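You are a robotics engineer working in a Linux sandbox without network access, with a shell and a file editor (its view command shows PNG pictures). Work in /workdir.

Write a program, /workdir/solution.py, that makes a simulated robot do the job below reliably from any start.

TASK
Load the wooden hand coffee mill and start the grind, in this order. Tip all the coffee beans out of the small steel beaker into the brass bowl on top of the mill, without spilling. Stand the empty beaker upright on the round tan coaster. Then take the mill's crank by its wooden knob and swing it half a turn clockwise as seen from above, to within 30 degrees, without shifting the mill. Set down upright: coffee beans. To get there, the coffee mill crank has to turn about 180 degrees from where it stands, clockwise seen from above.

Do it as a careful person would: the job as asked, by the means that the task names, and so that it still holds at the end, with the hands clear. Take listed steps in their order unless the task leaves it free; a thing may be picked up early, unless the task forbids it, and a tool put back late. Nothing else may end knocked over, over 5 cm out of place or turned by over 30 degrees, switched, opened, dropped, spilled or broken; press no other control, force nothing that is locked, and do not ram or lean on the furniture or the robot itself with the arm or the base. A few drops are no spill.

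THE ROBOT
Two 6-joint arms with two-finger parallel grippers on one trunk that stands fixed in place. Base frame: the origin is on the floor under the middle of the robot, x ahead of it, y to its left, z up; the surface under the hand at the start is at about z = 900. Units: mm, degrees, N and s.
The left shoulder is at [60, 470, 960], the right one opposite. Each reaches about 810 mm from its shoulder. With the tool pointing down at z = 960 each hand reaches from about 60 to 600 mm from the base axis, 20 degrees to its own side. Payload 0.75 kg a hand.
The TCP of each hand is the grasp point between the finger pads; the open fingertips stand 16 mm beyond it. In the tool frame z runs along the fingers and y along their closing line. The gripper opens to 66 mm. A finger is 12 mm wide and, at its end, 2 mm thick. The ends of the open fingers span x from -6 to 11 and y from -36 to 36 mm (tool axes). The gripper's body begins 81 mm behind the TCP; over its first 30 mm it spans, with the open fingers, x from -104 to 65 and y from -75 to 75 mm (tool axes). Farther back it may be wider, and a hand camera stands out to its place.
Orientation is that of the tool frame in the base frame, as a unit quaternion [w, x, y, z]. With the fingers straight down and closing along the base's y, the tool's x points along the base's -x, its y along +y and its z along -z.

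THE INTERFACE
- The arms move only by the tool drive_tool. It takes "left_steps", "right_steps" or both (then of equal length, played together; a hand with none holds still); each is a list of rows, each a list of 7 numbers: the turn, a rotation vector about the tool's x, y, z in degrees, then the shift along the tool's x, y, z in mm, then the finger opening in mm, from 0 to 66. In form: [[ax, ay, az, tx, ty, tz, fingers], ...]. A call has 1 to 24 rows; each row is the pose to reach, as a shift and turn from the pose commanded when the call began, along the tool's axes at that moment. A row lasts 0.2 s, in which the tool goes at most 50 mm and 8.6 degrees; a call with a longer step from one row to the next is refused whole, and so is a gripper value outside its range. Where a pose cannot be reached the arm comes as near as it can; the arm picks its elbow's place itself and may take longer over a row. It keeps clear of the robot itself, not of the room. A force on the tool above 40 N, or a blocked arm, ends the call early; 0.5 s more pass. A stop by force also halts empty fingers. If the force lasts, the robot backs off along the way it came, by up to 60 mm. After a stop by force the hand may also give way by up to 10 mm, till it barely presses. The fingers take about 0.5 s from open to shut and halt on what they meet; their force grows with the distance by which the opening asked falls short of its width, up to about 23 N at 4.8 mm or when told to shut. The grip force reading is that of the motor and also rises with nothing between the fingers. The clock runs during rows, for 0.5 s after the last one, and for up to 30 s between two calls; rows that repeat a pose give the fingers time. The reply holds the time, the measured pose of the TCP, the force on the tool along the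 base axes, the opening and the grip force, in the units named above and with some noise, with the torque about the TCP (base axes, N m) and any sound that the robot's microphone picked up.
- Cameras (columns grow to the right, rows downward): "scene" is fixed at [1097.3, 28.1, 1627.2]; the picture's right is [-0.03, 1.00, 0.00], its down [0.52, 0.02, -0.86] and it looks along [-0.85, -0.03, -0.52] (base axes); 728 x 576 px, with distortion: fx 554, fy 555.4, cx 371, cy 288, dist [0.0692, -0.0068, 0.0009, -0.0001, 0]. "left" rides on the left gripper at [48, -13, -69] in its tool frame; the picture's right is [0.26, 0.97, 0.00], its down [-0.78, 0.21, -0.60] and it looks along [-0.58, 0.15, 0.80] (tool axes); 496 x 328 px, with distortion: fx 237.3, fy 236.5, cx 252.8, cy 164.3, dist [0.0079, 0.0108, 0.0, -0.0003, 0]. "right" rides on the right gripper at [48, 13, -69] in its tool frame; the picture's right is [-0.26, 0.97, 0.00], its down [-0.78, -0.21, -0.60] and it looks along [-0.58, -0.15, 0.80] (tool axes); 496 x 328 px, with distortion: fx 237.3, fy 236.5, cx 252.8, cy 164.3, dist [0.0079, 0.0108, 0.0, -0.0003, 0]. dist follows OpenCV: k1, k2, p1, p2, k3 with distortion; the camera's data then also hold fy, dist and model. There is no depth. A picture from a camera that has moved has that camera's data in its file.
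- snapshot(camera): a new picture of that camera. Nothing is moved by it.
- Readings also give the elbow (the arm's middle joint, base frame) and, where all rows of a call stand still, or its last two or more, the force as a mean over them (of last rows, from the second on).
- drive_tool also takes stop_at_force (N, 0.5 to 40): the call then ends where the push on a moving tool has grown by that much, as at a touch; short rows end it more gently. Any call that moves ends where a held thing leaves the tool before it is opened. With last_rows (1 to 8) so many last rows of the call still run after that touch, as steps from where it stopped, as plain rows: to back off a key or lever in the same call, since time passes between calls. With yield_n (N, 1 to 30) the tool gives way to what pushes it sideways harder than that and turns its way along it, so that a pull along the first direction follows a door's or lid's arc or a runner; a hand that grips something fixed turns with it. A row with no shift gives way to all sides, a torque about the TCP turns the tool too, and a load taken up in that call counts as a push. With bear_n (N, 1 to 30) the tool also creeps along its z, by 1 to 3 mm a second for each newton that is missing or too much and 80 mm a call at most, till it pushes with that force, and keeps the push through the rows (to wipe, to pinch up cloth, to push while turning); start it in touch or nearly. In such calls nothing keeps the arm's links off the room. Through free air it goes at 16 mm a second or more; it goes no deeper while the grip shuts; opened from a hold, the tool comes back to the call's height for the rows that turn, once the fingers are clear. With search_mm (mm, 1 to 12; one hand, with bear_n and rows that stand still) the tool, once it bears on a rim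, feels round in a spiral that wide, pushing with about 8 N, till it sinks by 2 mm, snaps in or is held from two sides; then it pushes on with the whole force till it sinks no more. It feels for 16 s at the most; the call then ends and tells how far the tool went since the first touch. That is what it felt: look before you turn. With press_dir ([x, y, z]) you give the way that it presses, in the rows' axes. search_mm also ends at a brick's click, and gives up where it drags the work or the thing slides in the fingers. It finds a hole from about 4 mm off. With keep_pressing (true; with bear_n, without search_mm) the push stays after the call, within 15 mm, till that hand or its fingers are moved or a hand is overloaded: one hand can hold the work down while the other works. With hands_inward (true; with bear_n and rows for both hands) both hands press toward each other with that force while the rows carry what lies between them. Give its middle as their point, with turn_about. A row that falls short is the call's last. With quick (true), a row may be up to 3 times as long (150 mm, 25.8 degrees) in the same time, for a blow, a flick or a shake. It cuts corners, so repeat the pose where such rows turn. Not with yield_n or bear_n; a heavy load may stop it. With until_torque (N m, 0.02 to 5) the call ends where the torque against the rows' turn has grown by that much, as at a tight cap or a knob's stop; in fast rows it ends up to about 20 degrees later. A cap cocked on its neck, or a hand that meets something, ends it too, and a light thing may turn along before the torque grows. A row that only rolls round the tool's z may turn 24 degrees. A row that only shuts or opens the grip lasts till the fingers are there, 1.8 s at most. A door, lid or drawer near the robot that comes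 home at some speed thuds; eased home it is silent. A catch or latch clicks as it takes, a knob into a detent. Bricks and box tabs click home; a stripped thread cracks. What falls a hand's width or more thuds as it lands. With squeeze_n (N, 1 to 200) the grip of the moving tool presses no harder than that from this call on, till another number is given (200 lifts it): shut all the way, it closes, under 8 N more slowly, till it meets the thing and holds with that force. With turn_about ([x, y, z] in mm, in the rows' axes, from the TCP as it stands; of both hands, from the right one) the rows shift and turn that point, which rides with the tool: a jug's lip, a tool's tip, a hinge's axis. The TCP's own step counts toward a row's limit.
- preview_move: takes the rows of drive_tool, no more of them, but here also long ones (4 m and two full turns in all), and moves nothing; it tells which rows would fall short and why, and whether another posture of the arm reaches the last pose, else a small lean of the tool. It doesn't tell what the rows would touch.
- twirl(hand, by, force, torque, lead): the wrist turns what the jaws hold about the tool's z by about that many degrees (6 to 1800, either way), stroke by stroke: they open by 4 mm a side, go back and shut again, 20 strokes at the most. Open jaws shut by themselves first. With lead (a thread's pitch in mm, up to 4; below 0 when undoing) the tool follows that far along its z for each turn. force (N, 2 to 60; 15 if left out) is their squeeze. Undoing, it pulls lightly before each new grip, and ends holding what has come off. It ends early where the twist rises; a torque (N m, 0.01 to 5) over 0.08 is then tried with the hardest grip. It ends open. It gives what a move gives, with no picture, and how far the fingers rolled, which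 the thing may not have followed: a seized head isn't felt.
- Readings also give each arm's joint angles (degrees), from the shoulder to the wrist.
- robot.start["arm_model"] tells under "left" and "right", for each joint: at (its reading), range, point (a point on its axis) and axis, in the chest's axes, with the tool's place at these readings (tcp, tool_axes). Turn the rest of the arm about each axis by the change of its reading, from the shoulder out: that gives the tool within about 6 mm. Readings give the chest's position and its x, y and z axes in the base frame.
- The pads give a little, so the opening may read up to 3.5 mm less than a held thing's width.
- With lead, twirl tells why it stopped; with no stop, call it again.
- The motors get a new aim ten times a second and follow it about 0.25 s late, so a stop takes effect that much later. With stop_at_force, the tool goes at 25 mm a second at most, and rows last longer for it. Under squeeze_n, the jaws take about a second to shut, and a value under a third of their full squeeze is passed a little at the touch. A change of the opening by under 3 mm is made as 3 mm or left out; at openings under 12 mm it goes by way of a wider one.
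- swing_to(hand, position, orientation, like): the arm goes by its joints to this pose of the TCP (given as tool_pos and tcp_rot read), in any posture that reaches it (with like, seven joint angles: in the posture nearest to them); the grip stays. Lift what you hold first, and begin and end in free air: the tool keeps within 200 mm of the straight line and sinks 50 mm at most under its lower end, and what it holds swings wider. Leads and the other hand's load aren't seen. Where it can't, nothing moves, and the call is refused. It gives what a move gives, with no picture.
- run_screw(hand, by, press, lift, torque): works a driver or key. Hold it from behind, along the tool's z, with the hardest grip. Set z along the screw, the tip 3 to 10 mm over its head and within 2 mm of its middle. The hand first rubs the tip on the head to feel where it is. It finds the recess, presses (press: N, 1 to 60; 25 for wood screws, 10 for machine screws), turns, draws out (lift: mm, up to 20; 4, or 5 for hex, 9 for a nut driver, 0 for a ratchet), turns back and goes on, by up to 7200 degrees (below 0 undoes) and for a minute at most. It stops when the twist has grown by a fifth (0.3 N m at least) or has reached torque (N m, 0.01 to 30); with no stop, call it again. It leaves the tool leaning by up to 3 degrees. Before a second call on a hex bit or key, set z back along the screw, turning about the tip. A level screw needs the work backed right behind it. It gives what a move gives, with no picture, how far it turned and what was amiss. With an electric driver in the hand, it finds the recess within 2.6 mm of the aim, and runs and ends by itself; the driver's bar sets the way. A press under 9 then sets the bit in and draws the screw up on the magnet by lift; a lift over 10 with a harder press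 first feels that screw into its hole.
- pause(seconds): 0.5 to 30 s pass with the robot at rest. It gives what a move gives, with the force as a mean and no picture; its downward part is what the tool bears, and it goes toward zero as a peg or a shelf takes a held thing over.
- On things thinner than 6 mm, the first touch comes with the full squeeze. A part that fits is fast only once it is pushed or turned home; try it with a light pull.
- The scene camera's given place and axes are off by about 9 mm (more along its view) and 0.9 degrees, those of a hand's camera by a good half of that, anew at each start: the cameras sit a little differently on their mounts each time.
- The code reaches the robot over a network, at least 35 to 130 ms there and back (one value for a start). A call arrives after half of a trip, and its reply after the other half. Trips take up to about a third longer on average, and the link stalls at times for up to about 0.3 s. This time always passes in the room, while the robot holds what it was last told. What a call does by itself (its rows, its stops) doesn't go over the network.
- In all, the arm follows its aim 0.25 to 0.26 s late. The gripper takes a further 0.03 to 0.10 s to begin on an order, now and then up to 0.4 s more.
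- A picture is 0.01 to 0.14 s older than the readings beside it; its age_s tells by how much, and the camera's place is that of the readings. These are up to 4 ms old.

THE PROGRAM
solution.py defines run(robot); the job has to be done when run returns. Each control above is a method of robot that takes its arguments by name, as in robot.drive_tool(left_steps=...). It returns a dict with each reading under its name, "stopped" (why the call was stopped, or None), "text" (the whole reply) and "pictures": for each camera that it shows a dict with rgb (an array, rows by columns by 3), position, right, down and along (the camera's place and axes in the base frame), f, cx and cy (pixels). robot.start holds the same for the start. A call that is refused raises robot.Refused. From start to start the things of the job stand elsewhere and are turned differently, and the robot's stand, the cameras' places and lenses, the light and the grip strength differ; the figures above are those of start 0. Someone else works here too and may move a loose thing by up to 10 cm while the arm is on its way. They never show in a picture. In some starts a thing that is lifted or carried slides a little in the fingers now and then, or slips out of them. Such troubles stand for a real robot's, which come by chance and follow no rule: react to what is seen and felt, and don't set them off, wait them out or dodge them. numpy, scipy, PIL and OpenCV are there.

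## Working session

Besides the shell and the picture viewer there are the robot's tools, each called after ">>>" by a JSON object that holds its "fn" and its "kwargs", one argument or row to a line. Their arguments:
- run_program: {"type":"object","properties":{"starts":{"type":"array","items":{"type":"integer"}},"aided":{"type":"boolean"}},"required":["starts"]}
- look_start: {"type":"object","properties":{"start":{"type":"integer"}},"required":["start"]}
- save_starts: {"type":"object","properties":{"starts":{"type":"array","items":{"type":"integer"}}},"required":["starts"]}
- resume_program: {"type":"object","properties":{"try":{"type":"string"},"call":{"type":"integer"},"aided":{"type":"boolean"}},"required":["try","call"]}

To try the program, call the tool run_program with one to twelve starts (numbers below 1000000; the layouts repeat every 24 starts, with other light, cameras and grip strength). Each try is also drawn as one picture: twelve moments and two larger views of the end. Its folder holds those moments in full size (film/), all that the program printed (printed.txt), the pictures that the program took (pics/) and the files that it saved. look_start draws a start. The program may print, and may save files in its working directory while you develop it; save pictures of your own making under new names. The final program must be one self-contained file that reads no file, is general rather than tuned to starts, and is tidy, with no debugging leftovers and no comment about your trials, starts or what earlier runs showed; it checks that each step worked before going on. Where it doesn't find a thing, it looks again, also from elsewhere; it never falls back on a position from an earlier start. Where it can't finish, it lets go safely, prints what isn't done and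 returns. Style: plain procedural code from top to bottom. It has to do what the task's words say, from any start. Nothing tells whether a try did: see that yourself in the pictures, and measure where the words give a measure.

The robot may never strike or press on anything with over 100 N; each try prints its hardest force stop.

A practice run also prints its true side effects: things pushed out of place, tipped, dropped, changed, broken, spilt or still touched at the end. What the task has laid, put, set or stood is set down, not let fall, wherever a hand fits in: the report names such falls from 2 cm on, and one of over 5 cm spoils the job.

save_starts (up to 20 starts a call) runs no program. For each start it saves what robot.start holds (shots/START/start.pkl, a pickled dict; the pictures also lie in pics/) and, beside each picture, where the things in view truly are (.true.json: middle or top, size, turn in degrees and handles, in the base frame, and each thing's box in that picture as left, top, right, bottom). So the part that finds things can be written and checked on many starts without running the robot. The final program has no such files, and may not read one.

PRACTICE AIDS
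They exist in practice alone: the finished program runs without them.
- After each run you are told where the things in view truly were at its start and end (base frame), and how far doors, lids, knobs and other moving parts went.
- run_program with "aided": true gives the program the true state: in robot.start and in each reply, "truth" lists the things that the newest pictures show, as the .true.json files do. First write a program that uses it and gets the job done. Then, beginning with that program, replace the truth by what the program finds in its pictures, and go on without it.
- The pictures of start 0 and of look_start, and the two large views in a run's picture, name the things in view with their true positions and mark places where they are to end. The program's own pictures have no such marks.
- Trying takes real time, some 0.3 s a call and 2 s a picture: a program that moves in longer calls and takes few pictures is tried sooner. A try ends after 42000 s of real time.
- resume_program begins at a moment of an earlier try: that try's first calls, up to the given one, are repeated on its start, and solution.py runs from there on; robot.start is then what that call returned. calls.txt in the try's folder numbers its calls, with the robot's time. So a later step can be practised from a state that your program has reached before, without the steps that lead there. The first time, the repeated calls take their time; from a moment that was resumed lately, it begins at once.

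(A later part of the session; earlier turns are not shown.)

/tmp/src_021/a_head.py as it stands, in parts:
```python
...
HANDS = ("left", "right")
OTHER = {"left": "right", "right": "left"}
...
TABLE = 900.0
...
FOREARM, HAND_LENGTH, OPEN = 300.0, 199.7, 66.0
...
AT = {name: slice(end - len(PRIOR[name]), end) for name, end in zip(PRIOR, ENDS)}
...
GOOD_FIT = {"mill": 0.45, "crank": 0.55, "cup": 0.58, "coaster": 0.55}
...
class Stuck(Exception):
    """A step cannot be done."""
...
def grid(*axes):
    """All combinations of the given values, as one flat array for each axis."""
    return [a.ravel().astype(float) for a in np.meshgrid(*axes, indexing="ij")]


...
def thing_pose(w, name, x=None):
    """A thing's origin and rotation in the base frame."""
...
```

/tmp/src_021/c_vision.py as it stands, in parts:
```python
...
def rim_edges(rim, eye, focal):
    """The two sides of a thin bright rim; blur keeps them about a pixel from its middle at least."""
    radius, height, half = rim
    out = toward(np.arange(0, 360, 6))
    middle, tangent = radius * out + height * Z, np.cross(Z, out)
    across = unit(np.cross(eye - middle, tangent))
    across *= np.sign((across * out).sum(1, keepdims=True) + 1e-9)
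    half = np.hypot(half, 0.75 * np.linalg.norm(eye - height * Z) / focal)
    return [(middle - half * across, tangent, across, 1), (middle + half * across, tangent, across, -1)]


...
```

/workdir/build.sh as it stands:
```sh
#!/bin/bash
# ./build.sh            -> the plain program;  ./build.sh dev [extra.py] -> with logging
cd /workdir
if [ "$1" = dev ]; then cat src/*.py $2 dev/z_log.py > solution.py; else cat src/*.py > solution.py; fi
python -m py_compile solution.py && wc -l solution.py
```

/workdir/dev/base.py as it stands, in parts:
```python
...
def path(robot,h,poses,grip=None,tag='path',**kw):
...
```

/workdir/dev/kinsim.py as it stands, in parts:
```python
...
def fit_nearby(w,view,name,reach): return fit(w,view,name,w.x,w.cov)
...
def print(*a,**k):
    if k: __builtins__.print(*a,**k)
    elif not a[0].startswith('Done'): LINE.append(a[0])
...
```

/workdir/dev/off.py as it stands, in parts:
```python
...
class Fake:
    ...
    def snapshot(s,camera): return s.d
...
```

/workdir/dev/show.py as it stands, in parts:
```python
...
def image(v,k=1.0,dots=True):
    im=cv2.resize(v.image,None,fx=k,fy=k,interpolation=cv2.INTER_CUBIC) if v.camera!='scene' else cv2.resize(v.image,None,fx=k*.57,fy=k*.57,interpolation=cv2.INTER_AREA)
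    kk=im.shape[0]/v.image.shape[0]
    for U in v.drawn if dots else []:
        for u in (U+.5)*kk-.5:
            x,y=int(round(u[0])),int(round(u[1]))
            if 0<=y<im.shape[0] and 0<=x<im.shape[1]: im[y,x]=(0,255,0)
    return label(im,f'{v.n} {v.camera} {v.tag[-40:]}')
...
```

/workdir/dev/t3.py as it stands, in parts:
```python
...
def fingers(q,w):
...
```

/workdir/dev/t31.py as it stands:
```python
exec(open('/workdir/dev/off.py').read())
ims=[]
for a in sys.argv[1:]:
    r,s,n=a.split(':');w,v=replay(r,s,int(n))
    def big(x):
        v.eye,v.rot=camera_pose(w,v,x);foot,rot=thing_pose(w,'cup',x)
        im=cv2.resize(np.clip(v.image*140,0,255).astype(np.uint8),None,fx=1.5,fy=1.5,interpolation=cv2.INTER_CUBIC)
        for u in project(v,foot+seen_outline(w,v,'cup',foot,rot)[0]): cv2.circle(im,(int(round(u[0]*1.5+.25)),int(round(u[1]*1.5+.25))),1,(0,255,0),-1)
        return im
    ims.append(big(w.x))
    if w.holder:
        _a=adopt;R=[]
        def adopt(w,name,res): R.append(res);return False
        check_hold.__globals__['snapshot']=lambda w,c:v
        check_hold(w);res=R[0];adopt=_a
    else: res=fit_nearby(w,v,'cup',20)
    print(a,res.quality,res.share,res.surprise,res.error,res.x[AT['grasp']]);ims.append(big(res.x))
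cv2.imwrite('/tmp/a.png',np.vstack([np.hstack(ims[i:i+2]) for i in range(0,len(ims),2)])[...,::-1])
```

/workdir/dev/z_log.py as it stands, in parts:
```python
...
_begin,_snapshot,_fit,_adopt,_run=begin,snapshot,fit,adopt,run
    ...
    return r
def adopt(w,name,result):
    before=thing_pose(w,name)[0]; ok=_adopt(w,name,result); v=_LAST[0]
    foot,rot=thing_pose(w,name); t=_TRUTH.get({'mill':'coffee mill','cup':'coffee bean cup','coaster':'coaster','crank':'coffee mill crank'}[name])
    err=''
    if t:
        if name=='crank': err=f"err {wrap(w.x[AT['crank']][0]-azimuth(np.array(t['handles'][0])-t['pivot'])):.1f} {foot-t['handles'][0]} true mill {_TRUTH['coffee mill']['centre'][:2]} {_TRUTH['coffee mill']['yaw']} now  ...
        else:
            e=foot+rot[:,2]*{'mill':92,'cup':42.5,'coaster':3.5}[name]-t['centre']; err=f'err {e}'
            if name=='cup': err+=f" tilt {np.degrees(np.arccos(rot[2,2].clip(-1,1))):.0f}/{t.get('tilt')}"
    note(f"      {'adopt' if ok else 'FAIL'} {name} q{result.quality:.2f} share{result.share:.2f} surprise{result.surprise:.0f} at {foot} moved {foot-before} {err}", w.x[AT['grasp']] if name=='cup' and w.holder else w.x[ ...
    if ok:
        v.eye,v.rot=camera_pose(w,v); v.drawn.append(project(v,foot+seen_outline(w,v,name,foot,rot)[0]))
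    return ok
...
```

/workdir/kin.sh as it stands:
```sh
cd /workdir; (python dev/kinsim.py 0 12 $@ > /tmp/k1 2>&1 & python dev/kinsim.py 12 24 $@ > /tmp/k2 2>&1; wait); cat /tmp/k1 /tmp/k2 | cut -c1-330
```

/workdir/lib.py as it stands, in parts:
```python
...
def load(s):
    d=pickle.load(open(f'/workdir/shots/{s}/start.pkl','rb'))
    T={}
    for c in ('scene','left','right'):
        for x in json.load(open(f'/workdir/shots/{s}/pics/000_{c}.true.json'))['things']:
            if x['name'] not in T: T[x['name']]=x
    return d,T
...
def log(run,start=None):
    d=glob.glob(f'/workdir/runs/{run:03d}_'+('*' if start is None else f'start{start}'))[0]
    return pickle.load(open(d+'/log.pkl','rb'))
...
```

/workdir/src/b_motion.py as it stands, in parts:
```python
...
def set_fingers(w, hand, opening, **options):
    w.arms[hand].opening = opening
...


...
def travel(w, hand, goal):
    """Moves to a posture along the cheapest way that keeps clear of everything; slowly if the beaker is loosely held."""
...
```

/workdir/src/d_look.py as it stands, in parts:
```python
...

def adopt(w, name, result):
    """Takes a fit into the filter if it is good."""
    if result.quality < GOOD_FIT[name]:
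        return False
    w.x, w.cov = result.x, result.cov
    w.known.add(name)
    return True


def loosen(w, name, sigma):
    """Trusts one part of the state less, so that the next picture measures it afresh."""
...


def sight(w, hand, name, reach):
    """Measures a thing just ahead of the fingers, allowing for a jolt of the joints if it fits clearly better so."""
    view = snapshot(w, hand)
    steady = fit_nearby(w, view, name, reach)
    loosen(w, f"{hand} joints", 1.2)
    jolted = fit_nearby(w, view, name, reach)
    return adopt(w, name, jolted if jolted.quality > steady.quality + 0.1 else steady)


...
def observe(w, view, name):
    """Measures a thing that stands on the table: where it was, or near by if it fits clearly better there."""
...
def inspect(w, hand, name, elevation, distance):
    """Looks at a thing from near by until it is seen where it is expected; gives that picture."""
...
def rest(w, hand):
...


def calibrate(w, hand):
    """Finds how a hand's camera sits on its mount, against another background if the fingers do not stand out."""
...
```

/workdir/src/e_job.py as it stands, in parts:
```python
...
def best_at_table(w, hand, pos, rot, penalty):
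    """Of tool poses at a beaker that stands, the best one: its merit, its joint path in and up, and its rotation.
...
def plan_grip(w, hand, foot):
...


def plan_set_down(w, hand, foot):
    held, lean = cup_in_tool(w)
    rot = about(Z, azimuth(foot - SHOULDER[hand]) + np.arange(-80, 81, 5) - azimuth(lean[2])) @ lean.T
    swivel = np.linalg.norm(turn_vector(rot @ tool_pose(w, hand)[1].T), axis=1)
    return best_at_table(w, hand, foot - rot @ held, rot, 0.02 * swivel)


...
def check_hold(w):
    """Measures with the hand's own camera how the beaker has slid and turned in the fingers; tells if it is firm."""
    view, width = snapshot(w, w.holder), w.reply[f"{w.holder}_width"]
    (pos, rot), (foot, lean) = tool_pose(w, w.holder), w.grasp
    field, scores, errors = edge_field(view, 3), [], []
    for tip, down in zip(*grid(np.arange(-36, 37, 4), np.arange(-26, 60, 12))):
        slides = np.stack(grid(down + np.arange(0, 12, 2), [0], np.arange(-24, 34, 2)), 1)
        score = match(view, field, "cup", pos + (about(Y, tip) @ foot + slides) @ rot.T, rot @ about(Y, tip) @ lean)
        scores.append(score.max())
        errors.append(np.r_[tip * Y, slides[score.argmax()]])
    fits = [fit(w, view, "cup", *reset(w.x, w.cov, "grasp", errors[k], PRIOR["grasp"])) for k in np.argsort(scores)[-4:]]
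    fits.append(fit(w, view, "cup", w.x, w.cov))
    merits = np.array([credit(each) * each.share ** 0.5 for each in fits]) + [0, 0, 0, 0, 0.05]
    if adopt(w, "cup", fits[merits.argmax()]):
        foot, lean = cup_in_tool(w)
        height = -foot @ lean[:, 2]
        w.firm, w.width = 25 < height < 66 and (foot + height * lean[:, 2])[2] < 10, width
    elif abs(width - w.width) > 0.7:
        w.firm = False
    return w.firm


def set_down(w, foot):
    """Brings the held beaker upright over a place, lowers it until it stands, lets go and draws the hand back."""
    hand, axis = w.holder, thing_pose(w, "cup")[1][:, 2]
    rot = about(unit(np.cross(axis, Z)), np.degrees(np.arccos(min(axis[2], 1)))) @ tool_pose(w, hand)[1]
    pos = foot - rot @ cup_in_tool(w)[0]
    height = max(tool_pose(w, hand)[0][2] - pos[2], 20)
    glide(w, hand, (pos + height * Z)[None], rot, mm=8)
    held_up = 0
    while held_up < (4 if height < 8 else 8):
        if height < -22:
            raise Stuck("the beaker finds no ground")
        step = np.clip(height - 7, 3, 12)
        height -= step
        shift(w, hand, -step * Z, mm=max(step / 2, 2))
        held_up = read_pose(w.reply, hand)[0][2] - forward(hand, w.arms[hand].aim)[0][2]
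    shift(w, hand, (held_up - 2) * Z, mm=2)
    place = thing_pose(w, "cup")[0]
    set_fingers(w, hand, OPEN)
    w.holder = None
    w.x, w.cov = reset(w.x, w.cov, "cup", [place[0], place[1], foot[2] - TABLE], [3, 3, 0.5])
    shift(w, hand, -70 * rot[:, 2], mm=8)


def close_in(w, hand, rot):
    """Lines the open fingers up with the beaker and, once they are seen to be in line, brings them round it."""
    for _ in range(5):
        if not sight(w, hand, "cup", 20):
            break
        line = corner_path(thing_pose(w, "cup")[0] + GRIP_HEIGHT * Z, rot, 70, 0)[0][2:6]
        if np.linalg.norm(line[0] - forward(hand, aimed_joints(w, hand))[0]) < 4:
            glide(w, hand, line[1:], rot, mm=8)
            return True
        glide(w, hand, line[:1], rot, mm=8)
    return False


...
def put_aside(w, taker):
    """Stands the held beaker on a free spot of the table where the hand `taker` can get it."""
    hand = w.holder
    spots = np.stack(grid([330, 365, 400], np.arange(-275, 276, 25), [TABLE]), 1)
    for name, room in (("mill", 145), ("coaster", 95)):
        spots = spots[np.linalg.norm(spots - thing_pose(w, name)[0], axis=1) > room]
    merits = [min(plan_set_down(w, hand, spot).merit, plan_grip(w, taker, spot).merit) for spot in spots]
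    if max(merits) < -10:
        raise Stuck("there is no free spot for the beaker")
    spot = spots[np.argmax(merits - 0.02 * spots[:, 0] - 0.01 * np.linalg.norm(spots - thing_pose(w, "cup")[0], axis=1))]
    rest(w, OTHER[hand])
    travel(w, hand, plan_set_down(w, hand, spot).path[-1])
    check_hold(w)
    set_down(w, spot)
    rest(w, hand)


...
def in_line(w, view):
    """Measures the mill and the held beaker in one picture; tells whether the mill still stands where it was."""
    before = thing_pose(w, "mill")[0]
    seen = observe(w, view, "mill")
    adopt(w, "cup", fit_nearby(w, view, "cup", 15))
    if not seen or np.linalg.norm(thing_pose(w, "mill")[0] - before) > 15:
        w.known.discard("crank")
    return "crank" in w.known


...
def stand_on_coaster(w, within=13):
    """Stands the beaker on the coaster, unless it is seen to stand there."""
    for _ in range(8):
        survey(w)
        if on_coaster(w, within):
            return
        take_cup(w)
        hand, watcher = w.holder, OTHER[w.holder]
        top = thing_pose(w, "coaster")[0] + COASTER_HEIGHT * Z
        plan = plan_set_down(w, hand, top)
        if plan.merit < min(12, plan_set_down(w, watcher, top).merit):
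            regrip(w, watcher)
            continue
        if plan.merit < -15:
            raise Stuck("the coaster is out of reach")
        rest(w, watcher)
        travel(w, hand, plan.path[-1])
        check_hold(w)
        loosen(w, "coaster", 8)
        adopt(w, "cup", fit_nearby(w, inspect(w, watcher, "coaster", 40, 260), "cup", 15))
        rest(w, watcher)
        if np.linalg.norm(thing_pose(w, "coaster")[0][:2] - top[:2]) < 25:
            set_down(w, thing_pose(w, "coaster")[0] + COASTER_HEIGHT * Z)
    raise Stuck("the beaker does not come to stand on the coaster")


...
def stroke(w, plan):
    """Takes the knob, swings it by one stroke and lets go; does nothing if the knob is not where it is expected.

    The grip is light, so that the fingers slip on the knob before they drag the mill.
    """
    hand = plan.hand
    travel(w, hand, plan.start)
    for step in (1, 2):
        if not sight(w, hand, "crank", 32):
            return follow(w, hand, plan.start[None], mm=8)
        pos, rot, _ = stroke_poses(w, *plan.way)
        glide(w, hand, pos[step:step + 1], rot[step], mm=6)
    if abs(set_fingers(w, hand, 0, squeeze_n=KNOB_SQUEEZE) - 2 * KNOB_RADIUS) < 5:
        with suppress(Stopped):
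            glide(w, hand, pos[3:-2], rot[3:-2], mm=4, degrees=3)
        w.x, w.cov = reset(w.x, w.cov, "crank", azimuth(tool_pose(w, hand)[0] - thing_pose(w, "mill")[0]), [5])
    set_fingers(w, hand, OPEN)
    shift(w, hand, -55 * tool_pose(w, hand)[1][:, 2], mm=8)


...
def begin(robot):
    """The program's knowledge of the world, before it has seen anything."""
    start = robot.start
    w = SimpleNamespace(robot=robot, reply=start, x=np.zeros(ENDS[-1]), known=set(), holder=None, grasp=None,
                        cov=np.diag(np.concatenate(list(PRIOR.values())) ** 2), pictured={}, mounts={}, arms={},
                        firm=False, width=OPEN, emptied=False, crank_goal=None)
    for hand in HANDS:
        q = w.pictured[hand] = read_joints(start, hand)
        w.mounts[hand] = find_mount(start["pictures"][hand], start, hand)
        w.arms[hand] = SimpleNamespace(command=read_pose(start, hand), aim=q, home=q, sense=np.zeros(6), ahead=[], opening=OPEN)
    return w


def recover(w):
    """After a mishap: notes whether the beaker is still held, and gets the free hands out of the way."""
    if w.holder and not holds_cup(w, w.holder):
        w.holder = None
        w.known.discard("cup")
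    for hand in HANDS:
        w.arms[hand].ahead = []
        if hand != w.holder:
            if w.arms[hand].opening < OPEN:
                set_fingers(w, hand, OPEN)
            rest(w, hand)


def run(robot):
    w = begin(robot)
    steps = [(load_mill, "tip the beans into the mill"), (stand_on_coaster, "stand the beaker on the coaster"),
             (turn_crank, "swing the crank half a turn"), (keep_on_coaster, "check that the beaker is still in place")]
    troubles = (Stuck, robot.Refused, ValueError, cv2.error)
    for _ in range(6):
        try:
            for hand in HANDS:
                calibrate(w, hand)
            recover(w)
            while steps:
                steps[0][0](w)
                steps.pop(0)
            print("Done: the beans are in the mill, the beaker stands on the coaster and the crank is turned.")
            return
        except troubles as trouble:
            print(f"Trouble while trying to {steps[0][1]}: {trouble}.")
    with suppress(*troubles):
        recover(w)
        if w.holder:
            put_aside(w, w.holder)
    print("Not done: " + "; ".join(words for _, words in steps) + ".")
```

```bash
cd /workdir && python - <<'EOF'
def sub(f,a,b):
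    s=open(f).read(); assert s.count(a)==1,(f,a,s.count(a)); open(f,'w').write(s.replace(a,b))
sub('src/d_look.py','''def sight(w, hand, name, reach):
    """Measures a thing just ahead of the fingers, allowing for a jolt of the joints if it fits clearly better so."""
    view = snapshot(w, hand)
''','''def sight(w, hand, view, name, reach):
    """Measures a thing at a hand, allowing for a jolt of that arm's joints if the picture fits clearly better so."""
''')
sub('src/e_job.py','sight(w, hand, "crank", 32)','sight(w, hand, snapshot(w, hand), "crank", 32)')
sub('src/e_job.py','sight(w, hand, "cup", 20)','sight(w, hand, snapshot(w, hand), "cup", 20)')
sub('src/e_job.py','''    seen = observe(w, view, "mill")
    adopt(w, "cup", fit_nearby(w, view, "cup", 15))
''','''    seen = observe(w, view, "mill")
    sight(w, w.holder, view, "cup", 20)
''')
sub('src/e_job.py','''adopt(w, "cup", fit_nearby(w, inspect(w, watcher, "coaster", 40, 260), "cup", 15))''','''sight(w, hand, inspect(w, watcher, "coaster", 40, 260), "cup", 20)''')
sub('src/e_job.py','''    adopt(w, "cup", fit_nearby(w, view, "cup", 15))
    (view.eye''','''    sight(w, w.holder, view, "cup", 20)
    (view.eye''')
EOF
cat > dev/t34.py <<'EOF'
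"""steady against jolted fits, replayed"""
exec(open('/workdir/dev/off.py').read())
from multiprocessing import Pool
def job(d):
    out=[];V=pickle.load(open(d+'/log.pkl','rb'))[1]
    for k,v in enumerate(V):
        w=v.state;t=v.tag
        if k>70: break
        if t.endswith(('/pick_cup','/close_in')): name,h,kind='cup',v.camera,'pick'
        elif t.endswith('/stroke'): name,h,kind='crank',v.camera,'stroke'
        elif w.holder and v.camera==OTHER[w.holder] and ('pour' in t or 'stand_on' in t): name,h,kind='cup',w.holder,'pour' if 'pour' in t else 'coaster'
        else: continue
        v.image=v.image.astype(np.float32)/140;v.fingers=v.fingers.astype(np.float32)
        if kind=='pour' and 'looks_empty' not in t: observe(w,v,'mill')
        if kind=='coaster': observe(w,v,'coaster')
        a=fit_nearby(w,v,name,32 if name=='crank' else 20);loosen(w,h+' joints',1.2);b=fit_nearby(w,v,name,32 if name=='crank' else 20)
        out.append((kind,f"{d.split('/')[-1]}:{k}",a.quality,b.quality,a.error[3:],b.error[3:],a.share,t))
    return out
D=[d for d in sorted(glob.glob('/workdir/runs/0[1-9]*_start*')) if int(d.split('/')[-1][:3]) in eval(sys.argv[1])]
with Pool(2) as p: R=sum(p.map(job,D),[])
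for kind in ('pick','stroke','pour','coaster'):
    r=[a for a in R if a[0]==kind];print(kind,len(r),'steady pct',np.percentile([a[2] for a in r],[3,10,25,50])*100)
    for a in r:
        if a[3]>a[2]+.1 or max(a[2:4])<.58: print('   ',a[1],'%.2f %.2f sh%.2f'%(a[2],a[3],a[6]),a[4],a[5],a[7].split('/')[-1])
EOF
export OMP_NUM_THREADS=1; time python dev/t34.py 20,21 | cut -c1-140
```

```text
pick 112 steady pct [27.5 32.2 67.9 80.9]
    020_start11:6 0.58 0.81 sh0.65 [-8.1 14.   5. ] [-3.8 15.5  6.4] pick_cup
    020_start18:25 0.25 0.36 sh0.79 [1.7 0.4 1. ] [-4.  13.4 -1.8] pick_cup
    020_start19:6 0.00 0.62 sh0.68 [-4.9  6.7  0.1] [ 2.9 10.6  3.6] pick_cup
    020_start19:9 0.00 0.87 sh0.71 [-4.9  5.8  0.3] [-4.9  7.1  0.6] pick_cup
    020_start19:12 0.29 0.82 sh0.76 [ 0.5 -0.1  0.1] [-5.3  7.8  0.6] pick_cup
    020_start9:21 0.46 0.48 sh0.68 [-13.7 -10.8   2.6] [-12.5 -16.7  19.6] pick_cup
    021_start23:6 0.30 0.85 sh0.71 [-0.7  0.3  0.1] [-13.   11.7   0.4] pick_cup
    021_start23:9 0.34 0.83 sh0.71 [-0.3 -0.3 -0.2] [-12.2  10.8   0.7] pick_cup
    021_start23:12 0.36 0.83 sh0.73 [-0.5  0.1  0.1] [-12.2  11.    1. ] pick_cup
    021_start23:15 0.30 0.71 sh0.71 [-0.5  0.6 -0.2] [-14.9   8.8  -0.1] pick_cup
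    021_start23:18 0.37 0.82 sh0.71 [0.  0.  0.2] [-12.2  10.3   1. ] pick_cup
    021_start23:21 0.39 0.68 sh0.71 [-0.4  0.2  0.3] [-11.1  12.    1.8] pick_cup
    021_start23:24 0.33 0.82 sh0.71 [-0.3 -0.  -0.2] [-12.4  10.7   1.1] pick_cup
    021_start23:27 0.38 0.84 sh0.71 [-0.3 -0.   0.2] [-12.4  10.7   1.3] pick_cup
    021_start23:30 0.35 0.64 sh0.73 [-0.3  0.   0.1] [-10.4  11.8   2.5] pick_cup
    021_start23:33 0.37 0.83 sh0.73 [ 0.2 -0.2  0.6] [-12.2  10.2   1.5] pick_cup
    021_start23:36 0.35 0.81 sh0.71 [-0.3 -0.4  0.7] [-12.3  10.9   1.6] pick_cup
    021_start23:39 0.36 0.86 sh0.73 [-0.6  0.2  0.9] [-12.5  10.9   1.5] pick_cup
    021_start23:42 0.36 0.71 sh0.71 [ 0.1 -0.1  0.1] [-17.9   5.8  -0.3] pick_cup
    021_start23:45 0.34 0.60 sh0.71 [ 0.  -0.2 -0.1] [-9.6 12.5  3. ] pick_cup
    021_start23:48 0.34 0.70 sh0.73 [-0.1 -0.2  0.5] [-10.3  11.5   2.4] pick_cup
    021_start23:51 0.32 0.83 sh0.71 [-0.3 -0.   0.6] [-12.2  10.4   1.5] pick_cup
    021_start23:54 0.27 0.65 sh0.71 [-0.2  0.1 -0. ] [-9.5 11.6  2.9] pick_cup
    021_start23:57 0.33 0.84 sh0.71 [-0.2 -0.5 -0.2] [-12.2  10.1   1.5] pick_cup
    021_start23:60 0.32 0.67 sh0.73 [-0.4  0.2  0.7] [-10.7  11.2   2.2] pick_cup
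    021_start23:63 0.31 0.83 sh0.71 [-0.5 -0.3  0. ] [-11.9  10.6   2.2] pick_cup
    021_start23:66 0.30 0.65 sh0.73 [-0.3 -0.2  0.3] [-9.2 12.5  2.8] pick_cup
    021_start23:69 0.29 0.64 sh0.73 [0.  0.  0.6] [-9.6 11.6  3.4] pick_cup
stroke 186 steady pct [69.5 73.5 78.5 84. ]
    020_start12:42 0.64 0.75 sh1.00 [ 3.2 -2.  -2.1] [ 5.1 -0.5 -3.2] stroke
    020_start20:55 0.75 0.91 sh1.00 [ 0.1  0.9 -3.3] [ 1.6  3.4 -4.1] stroke
    021_start21:24 0.67 0.89 sh1.00 [-0.1  0.5 -2.4] [ 1.5  3.8 -3.6] stroke
pour 75 steady pct [58.5 63.  67.3 75.4]
    020_start14:20 0.56 0.56 sh0.99 [ 0.7 -1.4  0.2] [ 1.2 -0.1 -0.2] looks_empty
coaster 20 steady pct [35.4 67.8 71.9 77.5]
    020_start17:25 0.00 0.79 sh0.76 [-6.9  8.1  1.1] [-7.4  8.5  1.3] look
real	1m44.765s
user	3m19.324s
sys	0m6.071s
```

```bash
cd /workdir && python - <<'EOF'
def sub(f,a,b):
    s=open(f).read(); assert s.count(a)==1,(f,a,s.count(a)); open(f,'w').write(s.replace(a,b))
sub('src/c_vision.py','''    half = np.hypot(half, 0.75 * np.linalg.norm(eye - height * Z) / focal)
    return [(middle - half * across, tangent, across, 1), (middle + half * across, tangent, across, -1)]''',
'''    blur = 0.75 * np.linalg.norm(eye - height * Z) / focal
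    half, outer_polarity = np.hypot(half, blur), -1 if blur > 0.35 else 0
    return [(middle - half * across, tangent, across, 1), (middle + half * across, tangent, across, outer_polarity)]''')
sub('src/c_vision.py','"""The two sides of a thin bright rim; blur keeps them about a pixel from its middle at least."""','''"""The two sides of a thin rim. From afar it is a bright line, at least as wide as the blur."""''')
EOF
export OMP_NUM_THREADS=1; python dev/t31.py 21:1:9; grep -h -A3 "check_hold" runs/0[12][0-9]_*/log.txt | grep -E "FAIL|adopt cup q0\.[3-6]" | cut -c1-200 | tail -22; grep -l -E "FAIL cup.*\] \[" runs/0*/log.txt
```

```text
21:1:9 0.46526660450144547 0.7457627118644068 5.28629637815107 [-0.8 -3.2 -1.3  4.5 -3.2  0.8] [  1.9 -23.5  -2.8  44.1  -1.6  17.7]
      FAIL cup q0.44 share0.72 surprise0 at [ 531.4 -192.  1023.7] moved [0. 0. 0.] err [ 2.3  7.4 -3.8] tilt 0/1 [ 0.   0.1 -0.1 -0.4 -0.5  0.7]
      FAIL cup q0.48 share0.75 surprise5 at [ 564.3 -148.1 1025. ] moved [0. 0. 0.] err [-1.  -2.8 47.5] tilt 1/24 [ 0.  -0.1 -0.1 -0.1 -0.4  0. ]
```

```bash
cd /workdir && cp /tmp/src_021/c_vision.py src/c_vision.py && python - <<'EOF'
def sub(f,a,b):
    s=open(f).read(); assert s.count(a)==1,(f,a,s.count(a)); open(f,'w').write(s.replace(a,b))
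sub('src/d_look.py','''def adopt(w, name, result):
    """Takes a fit into the filter if it is good."""
    if result.quality < GOOD_FIT[name]:''','''def adopt(w, name, result, leniency=0.0):
    """Takes a fit into the filter if it is good."""
    if result.quality < GOOD_FIT[name] - leniency:''')
sub('src/e_job.py','''    if adopt(w, "cup", fits[merits.argmax()]):''','''    if adopt(w, "cup", fits[merits.argmax()], leniency=0.18):''')
sub('dev/z_log.py','def adopt(w,name,result):\n    before=thing_pose(w,name)[0]; ok=_adopt(w,name,result)','def adopt(w,name,result,**k):\n    before=thing_pose(w,name)[0]; ok=_adopt(w,name,result,**k)')
sub('dev/t31.py','def adopt(w,name,res):','def adopt(w,name,res,**k):')
sub('src/e_job.py','''    """Stands the held beaker on a free spot of the table where the hand `taker` can get it."""
    hand = w.holder
    spots = np.stack(grid([330, 365, 400], np.arange(-275, 276, 25), [TABLE]), 1)
    for name, room in (("mill", 145), ("coaster", 95)):
        spots = spots[np.linalg.norm(spots - thing_pose(w, name)[0], axis=1) > room]
    merits = [min(plan_set_down(w, hand, spot).merit, plan_grip(w, taker, spot).merit) for spot in spots]
    if max(merits) < -10:
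        raise Stuck("there is no free spot for the beaker")
    spot = spots[np.argmax(merits - 0.02 * spots[:, 0] - 0.01 * np.linalg.norm(spots - thing_pose(w, "cup")[0], axis=1))]
    rest(w, OTHER[hand])
    travel(w, hand, plan_set_down(w, hand, spot).path[-1])
    check_hold(w)
    set_down(w, spot)
    rest(w, hand)
''','''    """Stands the held beaker on a free spot where the hand `taker` can get it; a loosely held one close by."""
    hand = w.holder
    spots = np.stack(grid([330, 365, 400], np.arange(-275, 276, 25), [TABLE]), 1)
    spots = np.vstack([spots, np.r_[w.x[AT["cup"]][:2], TABLE]])
    for name, room in (("mill", 130), ("coaster", 90)):
        spots = spots[np.linalg.norm(spots - thing_pose(w, name)[0], axis=1) > room]
    merits = [min(plan_set_down(w, hand, spot).merit, plan_grip(w, taker, spot).merit) for spot in spots]
    if max(merits) < -10:
        raise Stuck("there is no free spot for the beaker")
    way = np.linalg.norm(spots - thing_pose(w, "cup")[0], axis=1)
    spot = spots[np.argmax(merits - 0.02 * spots[:, 0] - (0.01 if w.firm else 0.1) * way)]
    rest(w, OTHER[hand])
    travel(w, hand, plan_set_down(w, hand, spot).path[-1])
    check_hold(w)
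    set_down(w, spot)
    rest(w, hand)
''')
sub('src/e_job.py','''    return best_at_table(w, hand, foot - rot @ held, rot, 0.02 * swivel)''','''    return best_at_table(w, hand, foot - rot @ held, rot, (0.02 if w.firm else 0.1) * swivel)''')
EOF
grep -n "firm" src/*.py
```

```text
src/b_motion.py:150:    if w.holder == hand and not w.firm:
src/e_job.py:35:    return best_at_table(w, hand, foot - rot @ held, rot, (0.02 if w.firm else 0.1) * swivel)
src/e_job.py:43:    """Measures with the hand's own camera how the beaker has slid and turned in the fingers; tells if it is firm."""
src/e_job.py:58:        w.firm, w.width = 25 < height < 66 and (foot + height * lean[:, 2])[2] < 10, width
src/e_job.py:60:        w.firm = False
src/e_job.py:61:    return w.firm
src/e_job.py:114:                w.holder, w.firm, w.grasp = hand, True, (held - Y * (held + GRIP_HEIGHT * rot[2])[1], rot.T)
src/e_job.py:147:    spot = spots[np.argmax(merits - 0.02 * spots[:, 0] - (0.01 if w.firm else 0.1) * way)]
src/e_job.py:225:    """Whether the beaker is firmly held, and the rest of the pour keeps clear of the mill as it now sits."""
src/e_job.py:226:    firm = check_hold(w)
src/e_job.py:228:    return firm and clearance(w, w.holder, q, ("other arm",)).min() > -2
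src/e_job.py:266:        elif not w.firm or plan.gap < 2:
src/e_job.py:416:                        firm=False, width=OPEN, emptied=False, crank_goal=None)
```

```bash
cd /workdir && python - <<'EOF'
def sub(f,a,b):
    s=open(f).read(); assert s.count(a)==1,(f,a,s.count(a)); open(f,'w').write(s.replace(a,b))
sub('src/e_job.py','''    """After a mishap: notes whether the beaker is still held, and gets the free hands out of the way."""''','''    """After a mishap: gets the free hands out of the way, and stands the beaker down if it is only loosely held."""''')
sub('src/e_job.py','''                set_fingers(w, hand, OPEN)
            rest(w, hand)

''','''                set_fingers(w, hand, OPEN)
            rest(w, hand)
    if w.holder and not w.firm:
        put_aside(w, w.holder)

''')
sub('src/e_job.py','''    for _ in range(6):
        try:
            for hand in HANDS:
                calibrate(w, hand)
            recover(w)
''','''    for hand in HANDS:
        with suppress(*troubles):
            calibrate(w, hand)
    for _ in range(8):
        try:
            recover(w)
''')
EOF
./build.sh dev; export OMP_NUM_THREADS=1; ./kin.sh 100 2 | cut -c1-210
```

```text
1620 solution.py
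0 cup[ 335 -111]|gripR 26 0/23/e148|pourR 7|pourL -44||POUR -65/40/0 g7 q3 54|setR 22|setL 26|down@398,158|R15/45|R14/45|R13/44|R15/42 | gap 33 n 89
1 mill[407 -49]|gripR 27 0/23/e131|pourR 5|pourL -102||POUR -89/30/0 g7 q3 52|setR -144|setL 23|gripL 28 0/23/e143|HO|setL 23|setR -145|down@332,288|R17/60|R15/60|R15/59 | gap 28 n 103
2 mill[380 -78]|gripR 23 -56/23/e126|pourR 3|pourL -7||POUR -72/60/0 g7 q3 60|setR 5|setL 25|gripL 28 0/23/e143|HO|setL 27|setR 4|down@418,123|R16/60|R15/60|R16/58 | gap 29 n 106
3 mill[464  17]|gripR 24 -80/23/e101|pourR -3|pourL -2||POUR -41/60/6 g8 q3 58|setR 24|setL 23|down@306,115|L13/45|L14/35|L14/35|L13/35|R15/33 | gap 28 n 102
4 coaster[404 108]|gripR 24 -80/23/e113|pourR 3|pourL -7||POUR -48/40/0 g6 q3 56|setR -7|setL 25|gripL 24 80/23/e105|HO|setL 25|setR -12|down@405,108|R16/60|R14/59|R17/58 | gap 28 n 107
5 cup[ 491 -193]|gripR 27 0/23/e136|pourR -3|pourL -3||POUR -43/40/0 g4 q3 46|setR 22|setL 23|down@358,194|R15/60|R14/59|R17/56 | gap 33 n 81
6 mill[ 384 -131]|gripR 25 80/23/e128|pourR 7|pourL -47||POUR -68/30/0 g7 q3 71|setR 23|setL 26|down@292,65|R17/60|R15/60|R16/59 | gap 28 n 75
7 mill[385 -83]|gripR 27 0/23/e137|pourR 6|pourL -81||POUR -77/20/0 g7 q3 55|setR 22|setL 26|down@377,112|R17/60|R16/60|R15/59 | gap 33 n 80
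8 coaster[384  -4]|gripR 24 -72/23/e123|pourR 7|pourL -89||POUR -83/30/0 g7 q3 56|setR 22|setL 24|down@385,-5|R17/60|R15/60|R15/59 | gap 27 n 80
9 coaster[427 134]|gripR 28 0/23/e140|pourR -1|pourL -5||POUR -44/60/0 g4 q3 51|setR 12|setL 25|down@427,135|L12/36|L12/30|R12/41|R13/39|R15/38 | gap 28 n 99
10 mill[ 515 -128]|gripR 23 -56/23/e120|pourR 8|pourL -103||POUR -63/40/0 g7 q3 57|setR 22|setL 25|down@478,123|R15/45|R14/45|R13/44|R15/42 | gap 29 n 90
11 mill[425  27]|gripR 24 -72/23/e110|pourR 3|pourL -10||POUR -45/50/0 g6 q3 51|setR 23|setL 23|down@291,13|L15/60|L16/62|L15/62 | gap 28 n 78
12 mill[389  26]|gripR 25 -80/23/e128|pourR 4|pourL -27||POUR -53/40/0 g7 q3 56|setR -144|setL 23|gripL 23 32/23/e75|HO|setL 23|setR -145|down@312,261|L15/60|L16/62|L16/63 | gap 28 n 102
13 mill[ 490 -131]|gripR 28 0/23/e143|pourR 7|pourL -60||POUR -52/30/0 g7 q3 51|setR -144|setL 25|gripL 26 0/23/e125|HO|setL 26|setR -145|down@445,233|R16/60|R14/60|R16/59 | gap 31 n 102
14 mill[362 -28]|gripR 25 -80/23/e124|pourR 4|pourL -20||POUR -59/40/0 g7 q3 59|setR -18|setL 26|gripL 24 80/23/e113|HO|setL 26|setR -18|down@374,132|R16/60|R14/60|R16/59 | gap 28 n 106
15 coaster[487 194]|gripR 24 -80/23/e122|pourR 4|pourL -13||POUR -48/50/0 g6 q3 51|setR -145|setL 25|gripL 27 0/23/e130|HO|setL 26|setR -145|down@488,194|R13/36|R13/47|R13/46|R16/45 | gap 28 n 115
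16 coaster[312  21]|gripR 24 -80/23/e105|pourR 6|pourL -16||POUR -61/50/0 g7 q3 51|setR 26|setL 25|down@313,22|R12/36|R13/48|R13/47|R15/45 | gap 28 n 88
17 coaster[539  74]|gripR 24 -80/23/e122|pourR 5|pourL -14||POUR -52/40/0 g7 q3 50|setR -36|setL 23|gripL 27 0/23/e139|HO|setL 24|setR -37|down@540,74|R16/60|R14/59|R17/58 | gap 28 n 101
18 coaster[378 172]|gripR 24 -80/23/e114|pourR 5|pourL -13||POUR -48/60/0 g6 q3 54|setR 23|setL 23|down@378,173|L13/45|L13/35|L12/36|L13/36|L12/34 | gap 28 n 98
19 mill[473 199]|gripR 24 -80/23/e106|pourR -558|pourL 6|gripL 26 0/23/e121|HO|pourL 6|pourR -558|Trouble while trying to tip the beans into the mill: the right hand finds no place to look from.|pourL 6|pourR -
20 coaster[460 159]|gripR 27 0/23/e136|pourR 5|pourL -47||POUR -70/60/0 g7 q3 52|setR 21|setL 25|down@460,160|L7/22|R5/24|R12/23|R12/38|R12/37|R14/34 | gap 26 n 113
21 cup[ 391 -327]|gripR 24 -72/23/e119|pourR 7|pourL -79||POUR -84/30/0 g7 q3 55|setR 21|setL 23|down@507,72|R17/60|R15/60|R15/59 | gap 28 n 78
22 cup[ 347 -320]|gripR 24 -80/23/e121|pourR 6|pourL -102||POUR -84/40/0 g7 q3 68|setR 23|setL 23|down@321,108|R16/60|R15/60|R14/59 | gap 28 n 80
23 coaster[392 284]|gripR 24 -80/23/e104|pourR 3|pourL -10||POUR -47/40/0 g6 q3 46|setR -144|setL 23|gripL 27 0/23/e130|HO|setL 23|setR -145|down@393,285|R15/45|R13/45|R14/43|R16/42 | gap 28 n 119
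```

>>> {"fn": "run_program", "kwargs": {
  "starts": [1,23,0,19,3,11],
  "aided": true
}}

```text
start 1: the program ran to its end; ended at 347 s after 223 calls; force stops 0; side effects: none; picture: runs/022_start1/film.png
truly, at the start (base frame, mm): coffee bean cup middle [522.0, -192.0, 943.0], turned 81.0 degrees; coffee mill middle [480.0, -33.0, 992.0], turned 119.0 degrees; coaster middle [332.0, 288.0, 903.0], turned 89.0 degrees; coffee mill crank middle [490.0, 21.0, 1113.0], turned to 40.0 degrees (shut 0.0, open 360.0); egg cup middle [358.0, -550.0, 924.0], turned 90.0 degrees; water jug middle [581.0, -442.0, 975.0], turned -100.0 degrees; kitchen scale tare button middle [569.0, 295.0, 919.0], slid to -0.0 (shut 0.0, open 2.0); wooden spoon middle [560.0, -690.0, 908.0], turned -87.0 degrees; kitchen scale middle [655.0, 350.0, 909.0], turned -90.0 degrees
truly, at the end (base frame, mm): coffee bean cup middle [333.0, 288.0, 950.0], turned 139.0 degrees; coffee mill middle [480.0, -33.0, 992.0], turned 119.0 degrees; coaster middle [333.0, 288.0, 904.0], turned 88.0 degrees; coffee mill crank middle [473.0, -87.0, 1114.0], turned to 217.2 degrees (shut 0.0, open 360.0); egg cup middle [358.0, -550.0, 924.0], turned 90.0 degrees; water jug middle [581.0, -442.0, 975.0], turned -100.0 degrees; kitchen scale tare button middle [569.0, 295.0, 919.0], slid to -0.0 (shut 0.0, open 2.0); wooden spoon middle [560.0, -690.0, 908.0], turned -87.0 degrees; kitchen scale middle [655.0, 350.0, 909.0], turned -90.0 degrees
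truly, parts that move: coffee mill crank turns from 0 (shut) to 360 (open) degrees: 40 at the start, 40 to 217.2 on the way, 217.2 at the end; kitchen scale tare button slides from 0 (shut) to 2 (open) mm: -0 at the start, -0 to -0 on the way, -0 at the end; soda maker button slides from 0 (shut) to 12 (open) mm: -0 at the start, -0 to -0 on the way, -0 at the end
Done: the beans are in the mill, the beaker stands on the coaster and the crank is turned.

start 23: the program ran to its end; ended at 340 s after 203 calls; force stops 0; side effects: none; picture: runs/022_start23/film.png
truly, at the start (base frame, mm): coffee bean cup middle [312.0, -156.0, 943.0], turned 86.0 degrees; coffee mill middle [476.0, -47.0, 992.0], turned 72.0 degrees; coaster middle [425.0, 206.0, 903.0], turned 33.0 degrees; coffee mill crank middle [522.0, -18.0, 1113.0], turned to 40.0 degrees (shut 0.0, open 360.0); egg cup middle [278.0, -500.0, 924.0], turned 90.0 degrees; water jug middle [581.0, -392.0, 975.0], turned -100.0 degrees; kitchen scale tare button middle [569.0, 345.0, 919.0], slid to -0.0 (shut 0.0, open 2.0); wooden spoon middle [560.0, -640.0, 908.0], turned -87.0 degrees; kitchen scale middle [655.0, 400.0, 909.0], turned -90.0 degrees
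truly, at the end (base frame, mm): coffee bean cup middle [425.0, 206.0, 950.0], turned -161.0 degrees; coffee mill middle [476.0, -47.0, 992.0], turned 72.0 degrees; coaster middle [425.0, 206.0, 904.0], turned 33.0 degrees; coffee mill crank middle [433.0, -80.0, 1114.0], turned to 214.6 degrees (shut 0.0, open 360.0); egg cup middle [278.0, -500.0, 924.0], turned 90.0 degrees; water jug middle [581.0, -392.0, 975.0], turned -100.0 degrees; kitchen scale tare button middle [569.0, 345.0, 919.0], slid to -0.0 (shut 0.0, open 2.0); wooden spoon middle [560.0, -640.0, 908.0], turned -87.0 degrees; kitchen scale middle [655.0, 400.0, 909.0], turned -90.0 degrees
truly, parts that move: coffee mill crank turns from 0 (shut) to 360 (open) degrees: 40 at the start, 40 to 214.6 on the way, 214.6 at the end; kitchen scale tare button slides from 0 (shut) to 2 (open) mm: -0 at the start, -0 to -0 on the way, -0 at the end; soda maker button slides from 0 (shut) to 12 (open) mm: -0 at the start, -0 to -0 on the way, -0 at the end
Done: the beans are in the mill, the beaker stands on the coaster and the crank is turned.

start 0: the program ran to its end; ended at 327 s after 207 calls; force stops 0; side effects: none; picture: runs/022_start0/film.png
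truly, at the start (base frame, mm): coffee bean cup middle [333.0, -164.0, 943.0], turned 158.0 degrees; coffee mill middle [470.0, -63.0, 992.0], turned 90.0 degrees; coaster middle [398.0, 158.0, 903.0], turned -1.0 degrees; coffee mill crank middle [505.0, -21.0, 1113.0], turned to 40.0 degrees (shut 0.0, open 360.0); egg cup middle [330.0, -613.0, 924.0], turned 90.0 degrees; water jug middle [581.0, -392.0, 975.0], turned -100.0 degrees; kitchen scale tare button middle [569.0, 345.0, 919.0], slid to -0.0 (shut 0.0, open 2.0); wooden spoon middle [560.0, -640.0, 908.0], turned -87.0 degrees; kitchen scale middle [655.0, 400.0, 909.0], turned -90.0 degrees
truly, at the end (base frame, mm): coffee bean cup middle [398.0, 160.0, 950.0], turned -128.0 degrees; coffee mill middle [470.0, -63.0, 992.0], turned 90.0 degrees; coaster middle [398.0, 158.0, 904.0], turned -1.0 degrees; coffee mill crank middle [439.0, -108.0, 1114.0], turned to 214.2 degrees (shut 0.0, open 360.0); egg cup middle [330.0, -613.0, 924.0], turned 90.0 degrees; water jug middle [581.0, -392.0, 975.0], turned -100.0 degrees; kitchen scale tare button middle [569.0, 345.0, 919.0], slid to -0.0 (shut 0.0, open 2.0); wooden spoon middle [560.0, -640.0, 908.0], turned -87.0 degrees; kitchen scale middle [655.0, 400.0, 909.0], turned -90.0 degrees
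truly, parts that move: coffee mill crank turns from 0 (shut) to 360 (open) degrees: 40 at the start, 40 to 214.2 on the way, 214.2 at the end; kitchen scale tare button slides from 0 (shut) to 2 (open) mm: -0 at the start, -0 to -0 on the way, -0 at the end; soda maker button slides from 0 (shut) to 12 (open) mm: -0 at the start, -0 to -0 on the way, -0 at the end
Done: the beans are in the mill, the beaker stands on the coaster and the crank is turned.

start 19: the program ran to its end; ended at 298 s after 194 calls; force stops 0; side effects: none; picture: runs/022_start19/film.png
truly, at the start (base frame, mm): coffee bean cup middle [369.0, -223.0, 943.0], turned -54.0 degrees; coffee mill middle [498.0, 112.0, 992.0], turned 81.0 degrees; coaster middle [331.0, 205.0, 903.0], turned -19.0 degrees; coffee mill crank middle [539.0, 148.0, 1113.0], turned to 40.0 degrees (shut 0.0, open 360.0); egg cup middle [330.0, -499.0, 924.0], turned 90.0 degrees; water jug middle [581.0, -342.0, 975.0], turned -100.0 degrees; kitchen scale tare button middle [569.0, 395.0, 919.0], slid to -0.0 (shut 0.0, open 2.0); wooden spoon middle [560.0, -590.0, 908.0], turned -87.0 degrees; kitchen scale middle [655.0, 450.0, 909.0], turned -90.0 degrees
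truly, at the end (base frame, mm): coffee bean cup middle [332.0, 204.0, 950.0], turned 141.0 degrees; coffee mill middle [498.0, 112.0, 992.0], turned 81.0 degrees; coaster middle [331.0, 205.0, 904.0], turned -19.0 degrees; coffee mill crank middle [456.0, 77.0, 1114.0], turned to 221.0 degrees (shut 0.0, open 360.0); egg cup middle [330.0, -499.0, 924.0], turned 90.0 degrees; kitchen scale tare button middle [569.0, 395.0, 919.0], slid to -0.0 (shut 0.0, open 2.0); water jug middle [581.0, -342.0, 975.0], turned -100.0 degrees; wooden spoon middle [560.0, -590.0, 908.0], turned -87.0 degrees; kitchen scale middle [655.0, 450.0, 909.0], turned -90.0 degrees
truly, parts that move: coffee mill crank turns from 0 (shut) to 360 (open) degrees: 40 at the start, 40 to 221 on the way, 221 at the end; kitchen scale tare button slides from 0 (shut) to 2 (open) mm: -0 at the start, -0 to -0 on the way, -0 at the end; soda maker button slides from 0 (shut) to 12 (open) mm: -0 at the start, -0 to -0 on the way, -0 at the end
Done: the beans are in the mill, the beaker stands on the coaster and the crank is turned.

start 3: the program ran to its end; ended at 342 s after 205 calls; force stops 0; side effects: none; picture: runs/022_start3/film.png
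truly, at the start (base frame, mm): coffee bean cup middle [375.0, -201.0, 943.0], turned -18.0 degrees; coffee mill middle [495.0, -28.0, 992.0], turned 71.0 degrees; coaster middle [306.0, 115.0, 903.0], turned -41.0 degrees; coffee mill crank middle [542.0, 0.0, 1113.0], turned to 40.0 degrees (shut 0.0, open 360.0); egg cup middle [389.0, -600.0, 924.0], turned 90.0 degrees; water jug middle [581.0, -492.0, 975.0], turned -100.0 degrees; kitchen scale tare button middle [569.0, 245.0, 919.0], slid to -0.0 (shut 0.0, open 2.0)
truly, at the end (base frame, mm): coffee bean cup middle [309.0, 114.0, 950.0], turned 84.0 degrees; coffee mill middle [495.0, -28.0, 992.0], turned 70.0 degrees; coaster middle [306.0, 115.0, 904.0], turned -41.0 degrees; coffee mill crank middle [451.0, -60.0, 1114.0], turned to 215.1 degrees (shut 0.0, open 360.0); egg cup middle [389.0, -600.0, 924.0], turned 90.0 degrees; water jug middle [581.0, -492.0, 975.0], turned -100.0 degrees; kitchen scale tare button middle [569.0, 245.0, 919.0], slid to -0.0 (shut 0.0, open 2.0)
truly, parts that move: coffee mill crank turns from 0 (shut) to 360 (open) degrees: 40 at the start, 39.9 to 215.1 on the way, 215.1 at the end; kitchen scale tare button slides from 0 (shut) to 2 (open) mm: -0 at the start, -0 to -0 on the way, -0 at the end; soda maker button slides from 0 (shut) to 12 (open) mm: -0 at the start, -0 to -0 on the way, -0 at the end
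Trouble while trying to tip the beans into the mill: the beaker slides in the fingers.
Done: the beans are in the mill, the beaker stands on the coaster and the crank is turned.

start 11: the program ran to its end; ended at 270 s after 168 calls; force stops 0; side effects: none; picture: runs/022_start11/film.png
truly, at the start (base frame, mm): coffee bean cup middle [462.0, -416.0, 943.0], turned 8.0 degrees; coffee mill middle [469.0, -15.0, 992.0], turned 79.0 degrees; coaster middle [291.0, 13.0, 903.0], turned -94.0 degrees; coffee mill crank middle [512.0, 19.0, 1113.0], turned to 40.0 degrees (shut 0.0, open 360.0); egg cup middle [330.0, -640.0, 924.0], turned 90.0 degrees; water jug middle [581.0, -442.0, 975.0], turned -100.0 degrees; wooden spoon middle [560.0, -690.0, 908.0], turned -87.0 degrees
truly, at the end (base frame, mm): coffee bean cup middle [286.0, 19.0, 950.0], turned 140.0 degrees; coffee mill middle [469.0, -15.0, 992.0], turned 79.0 degrees; coaster middle [291.0, 13.0, 904.0], turned -94.0 degrees; coffee mill crank middle [428.0, -51.0, 1114.0], turned to 217.2 degrees (shut 0.0, open 360.0); egg cup middle [330.0, -640.0, 924.0], turned 90.0 degrees; water jug middle [581.0, -442.0, 975.0], turned -100.0 degrees; wooden spoon middle [560.0, -690.0, 908.0], turned -87.0 degrees
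truly, parts that move: coffee mill crank turns from 0 (shut) to 360 (open) degrees: 40 at the start, 39.7 to 217.2 on the way, 217.2 at the end; kitchen scale tare button slides from 0 (shut) to 2 (open) mm: -0 at the start, -0 to -0 on the way, -0 at the end; soda maker button slides from 0 (shut) to 12 (open) mm: -0 at the start, -0 to -0 on the way, -0 at the end
Done: the beans are in the mill, the beaker stands on the coaster and the crank is turned.
```

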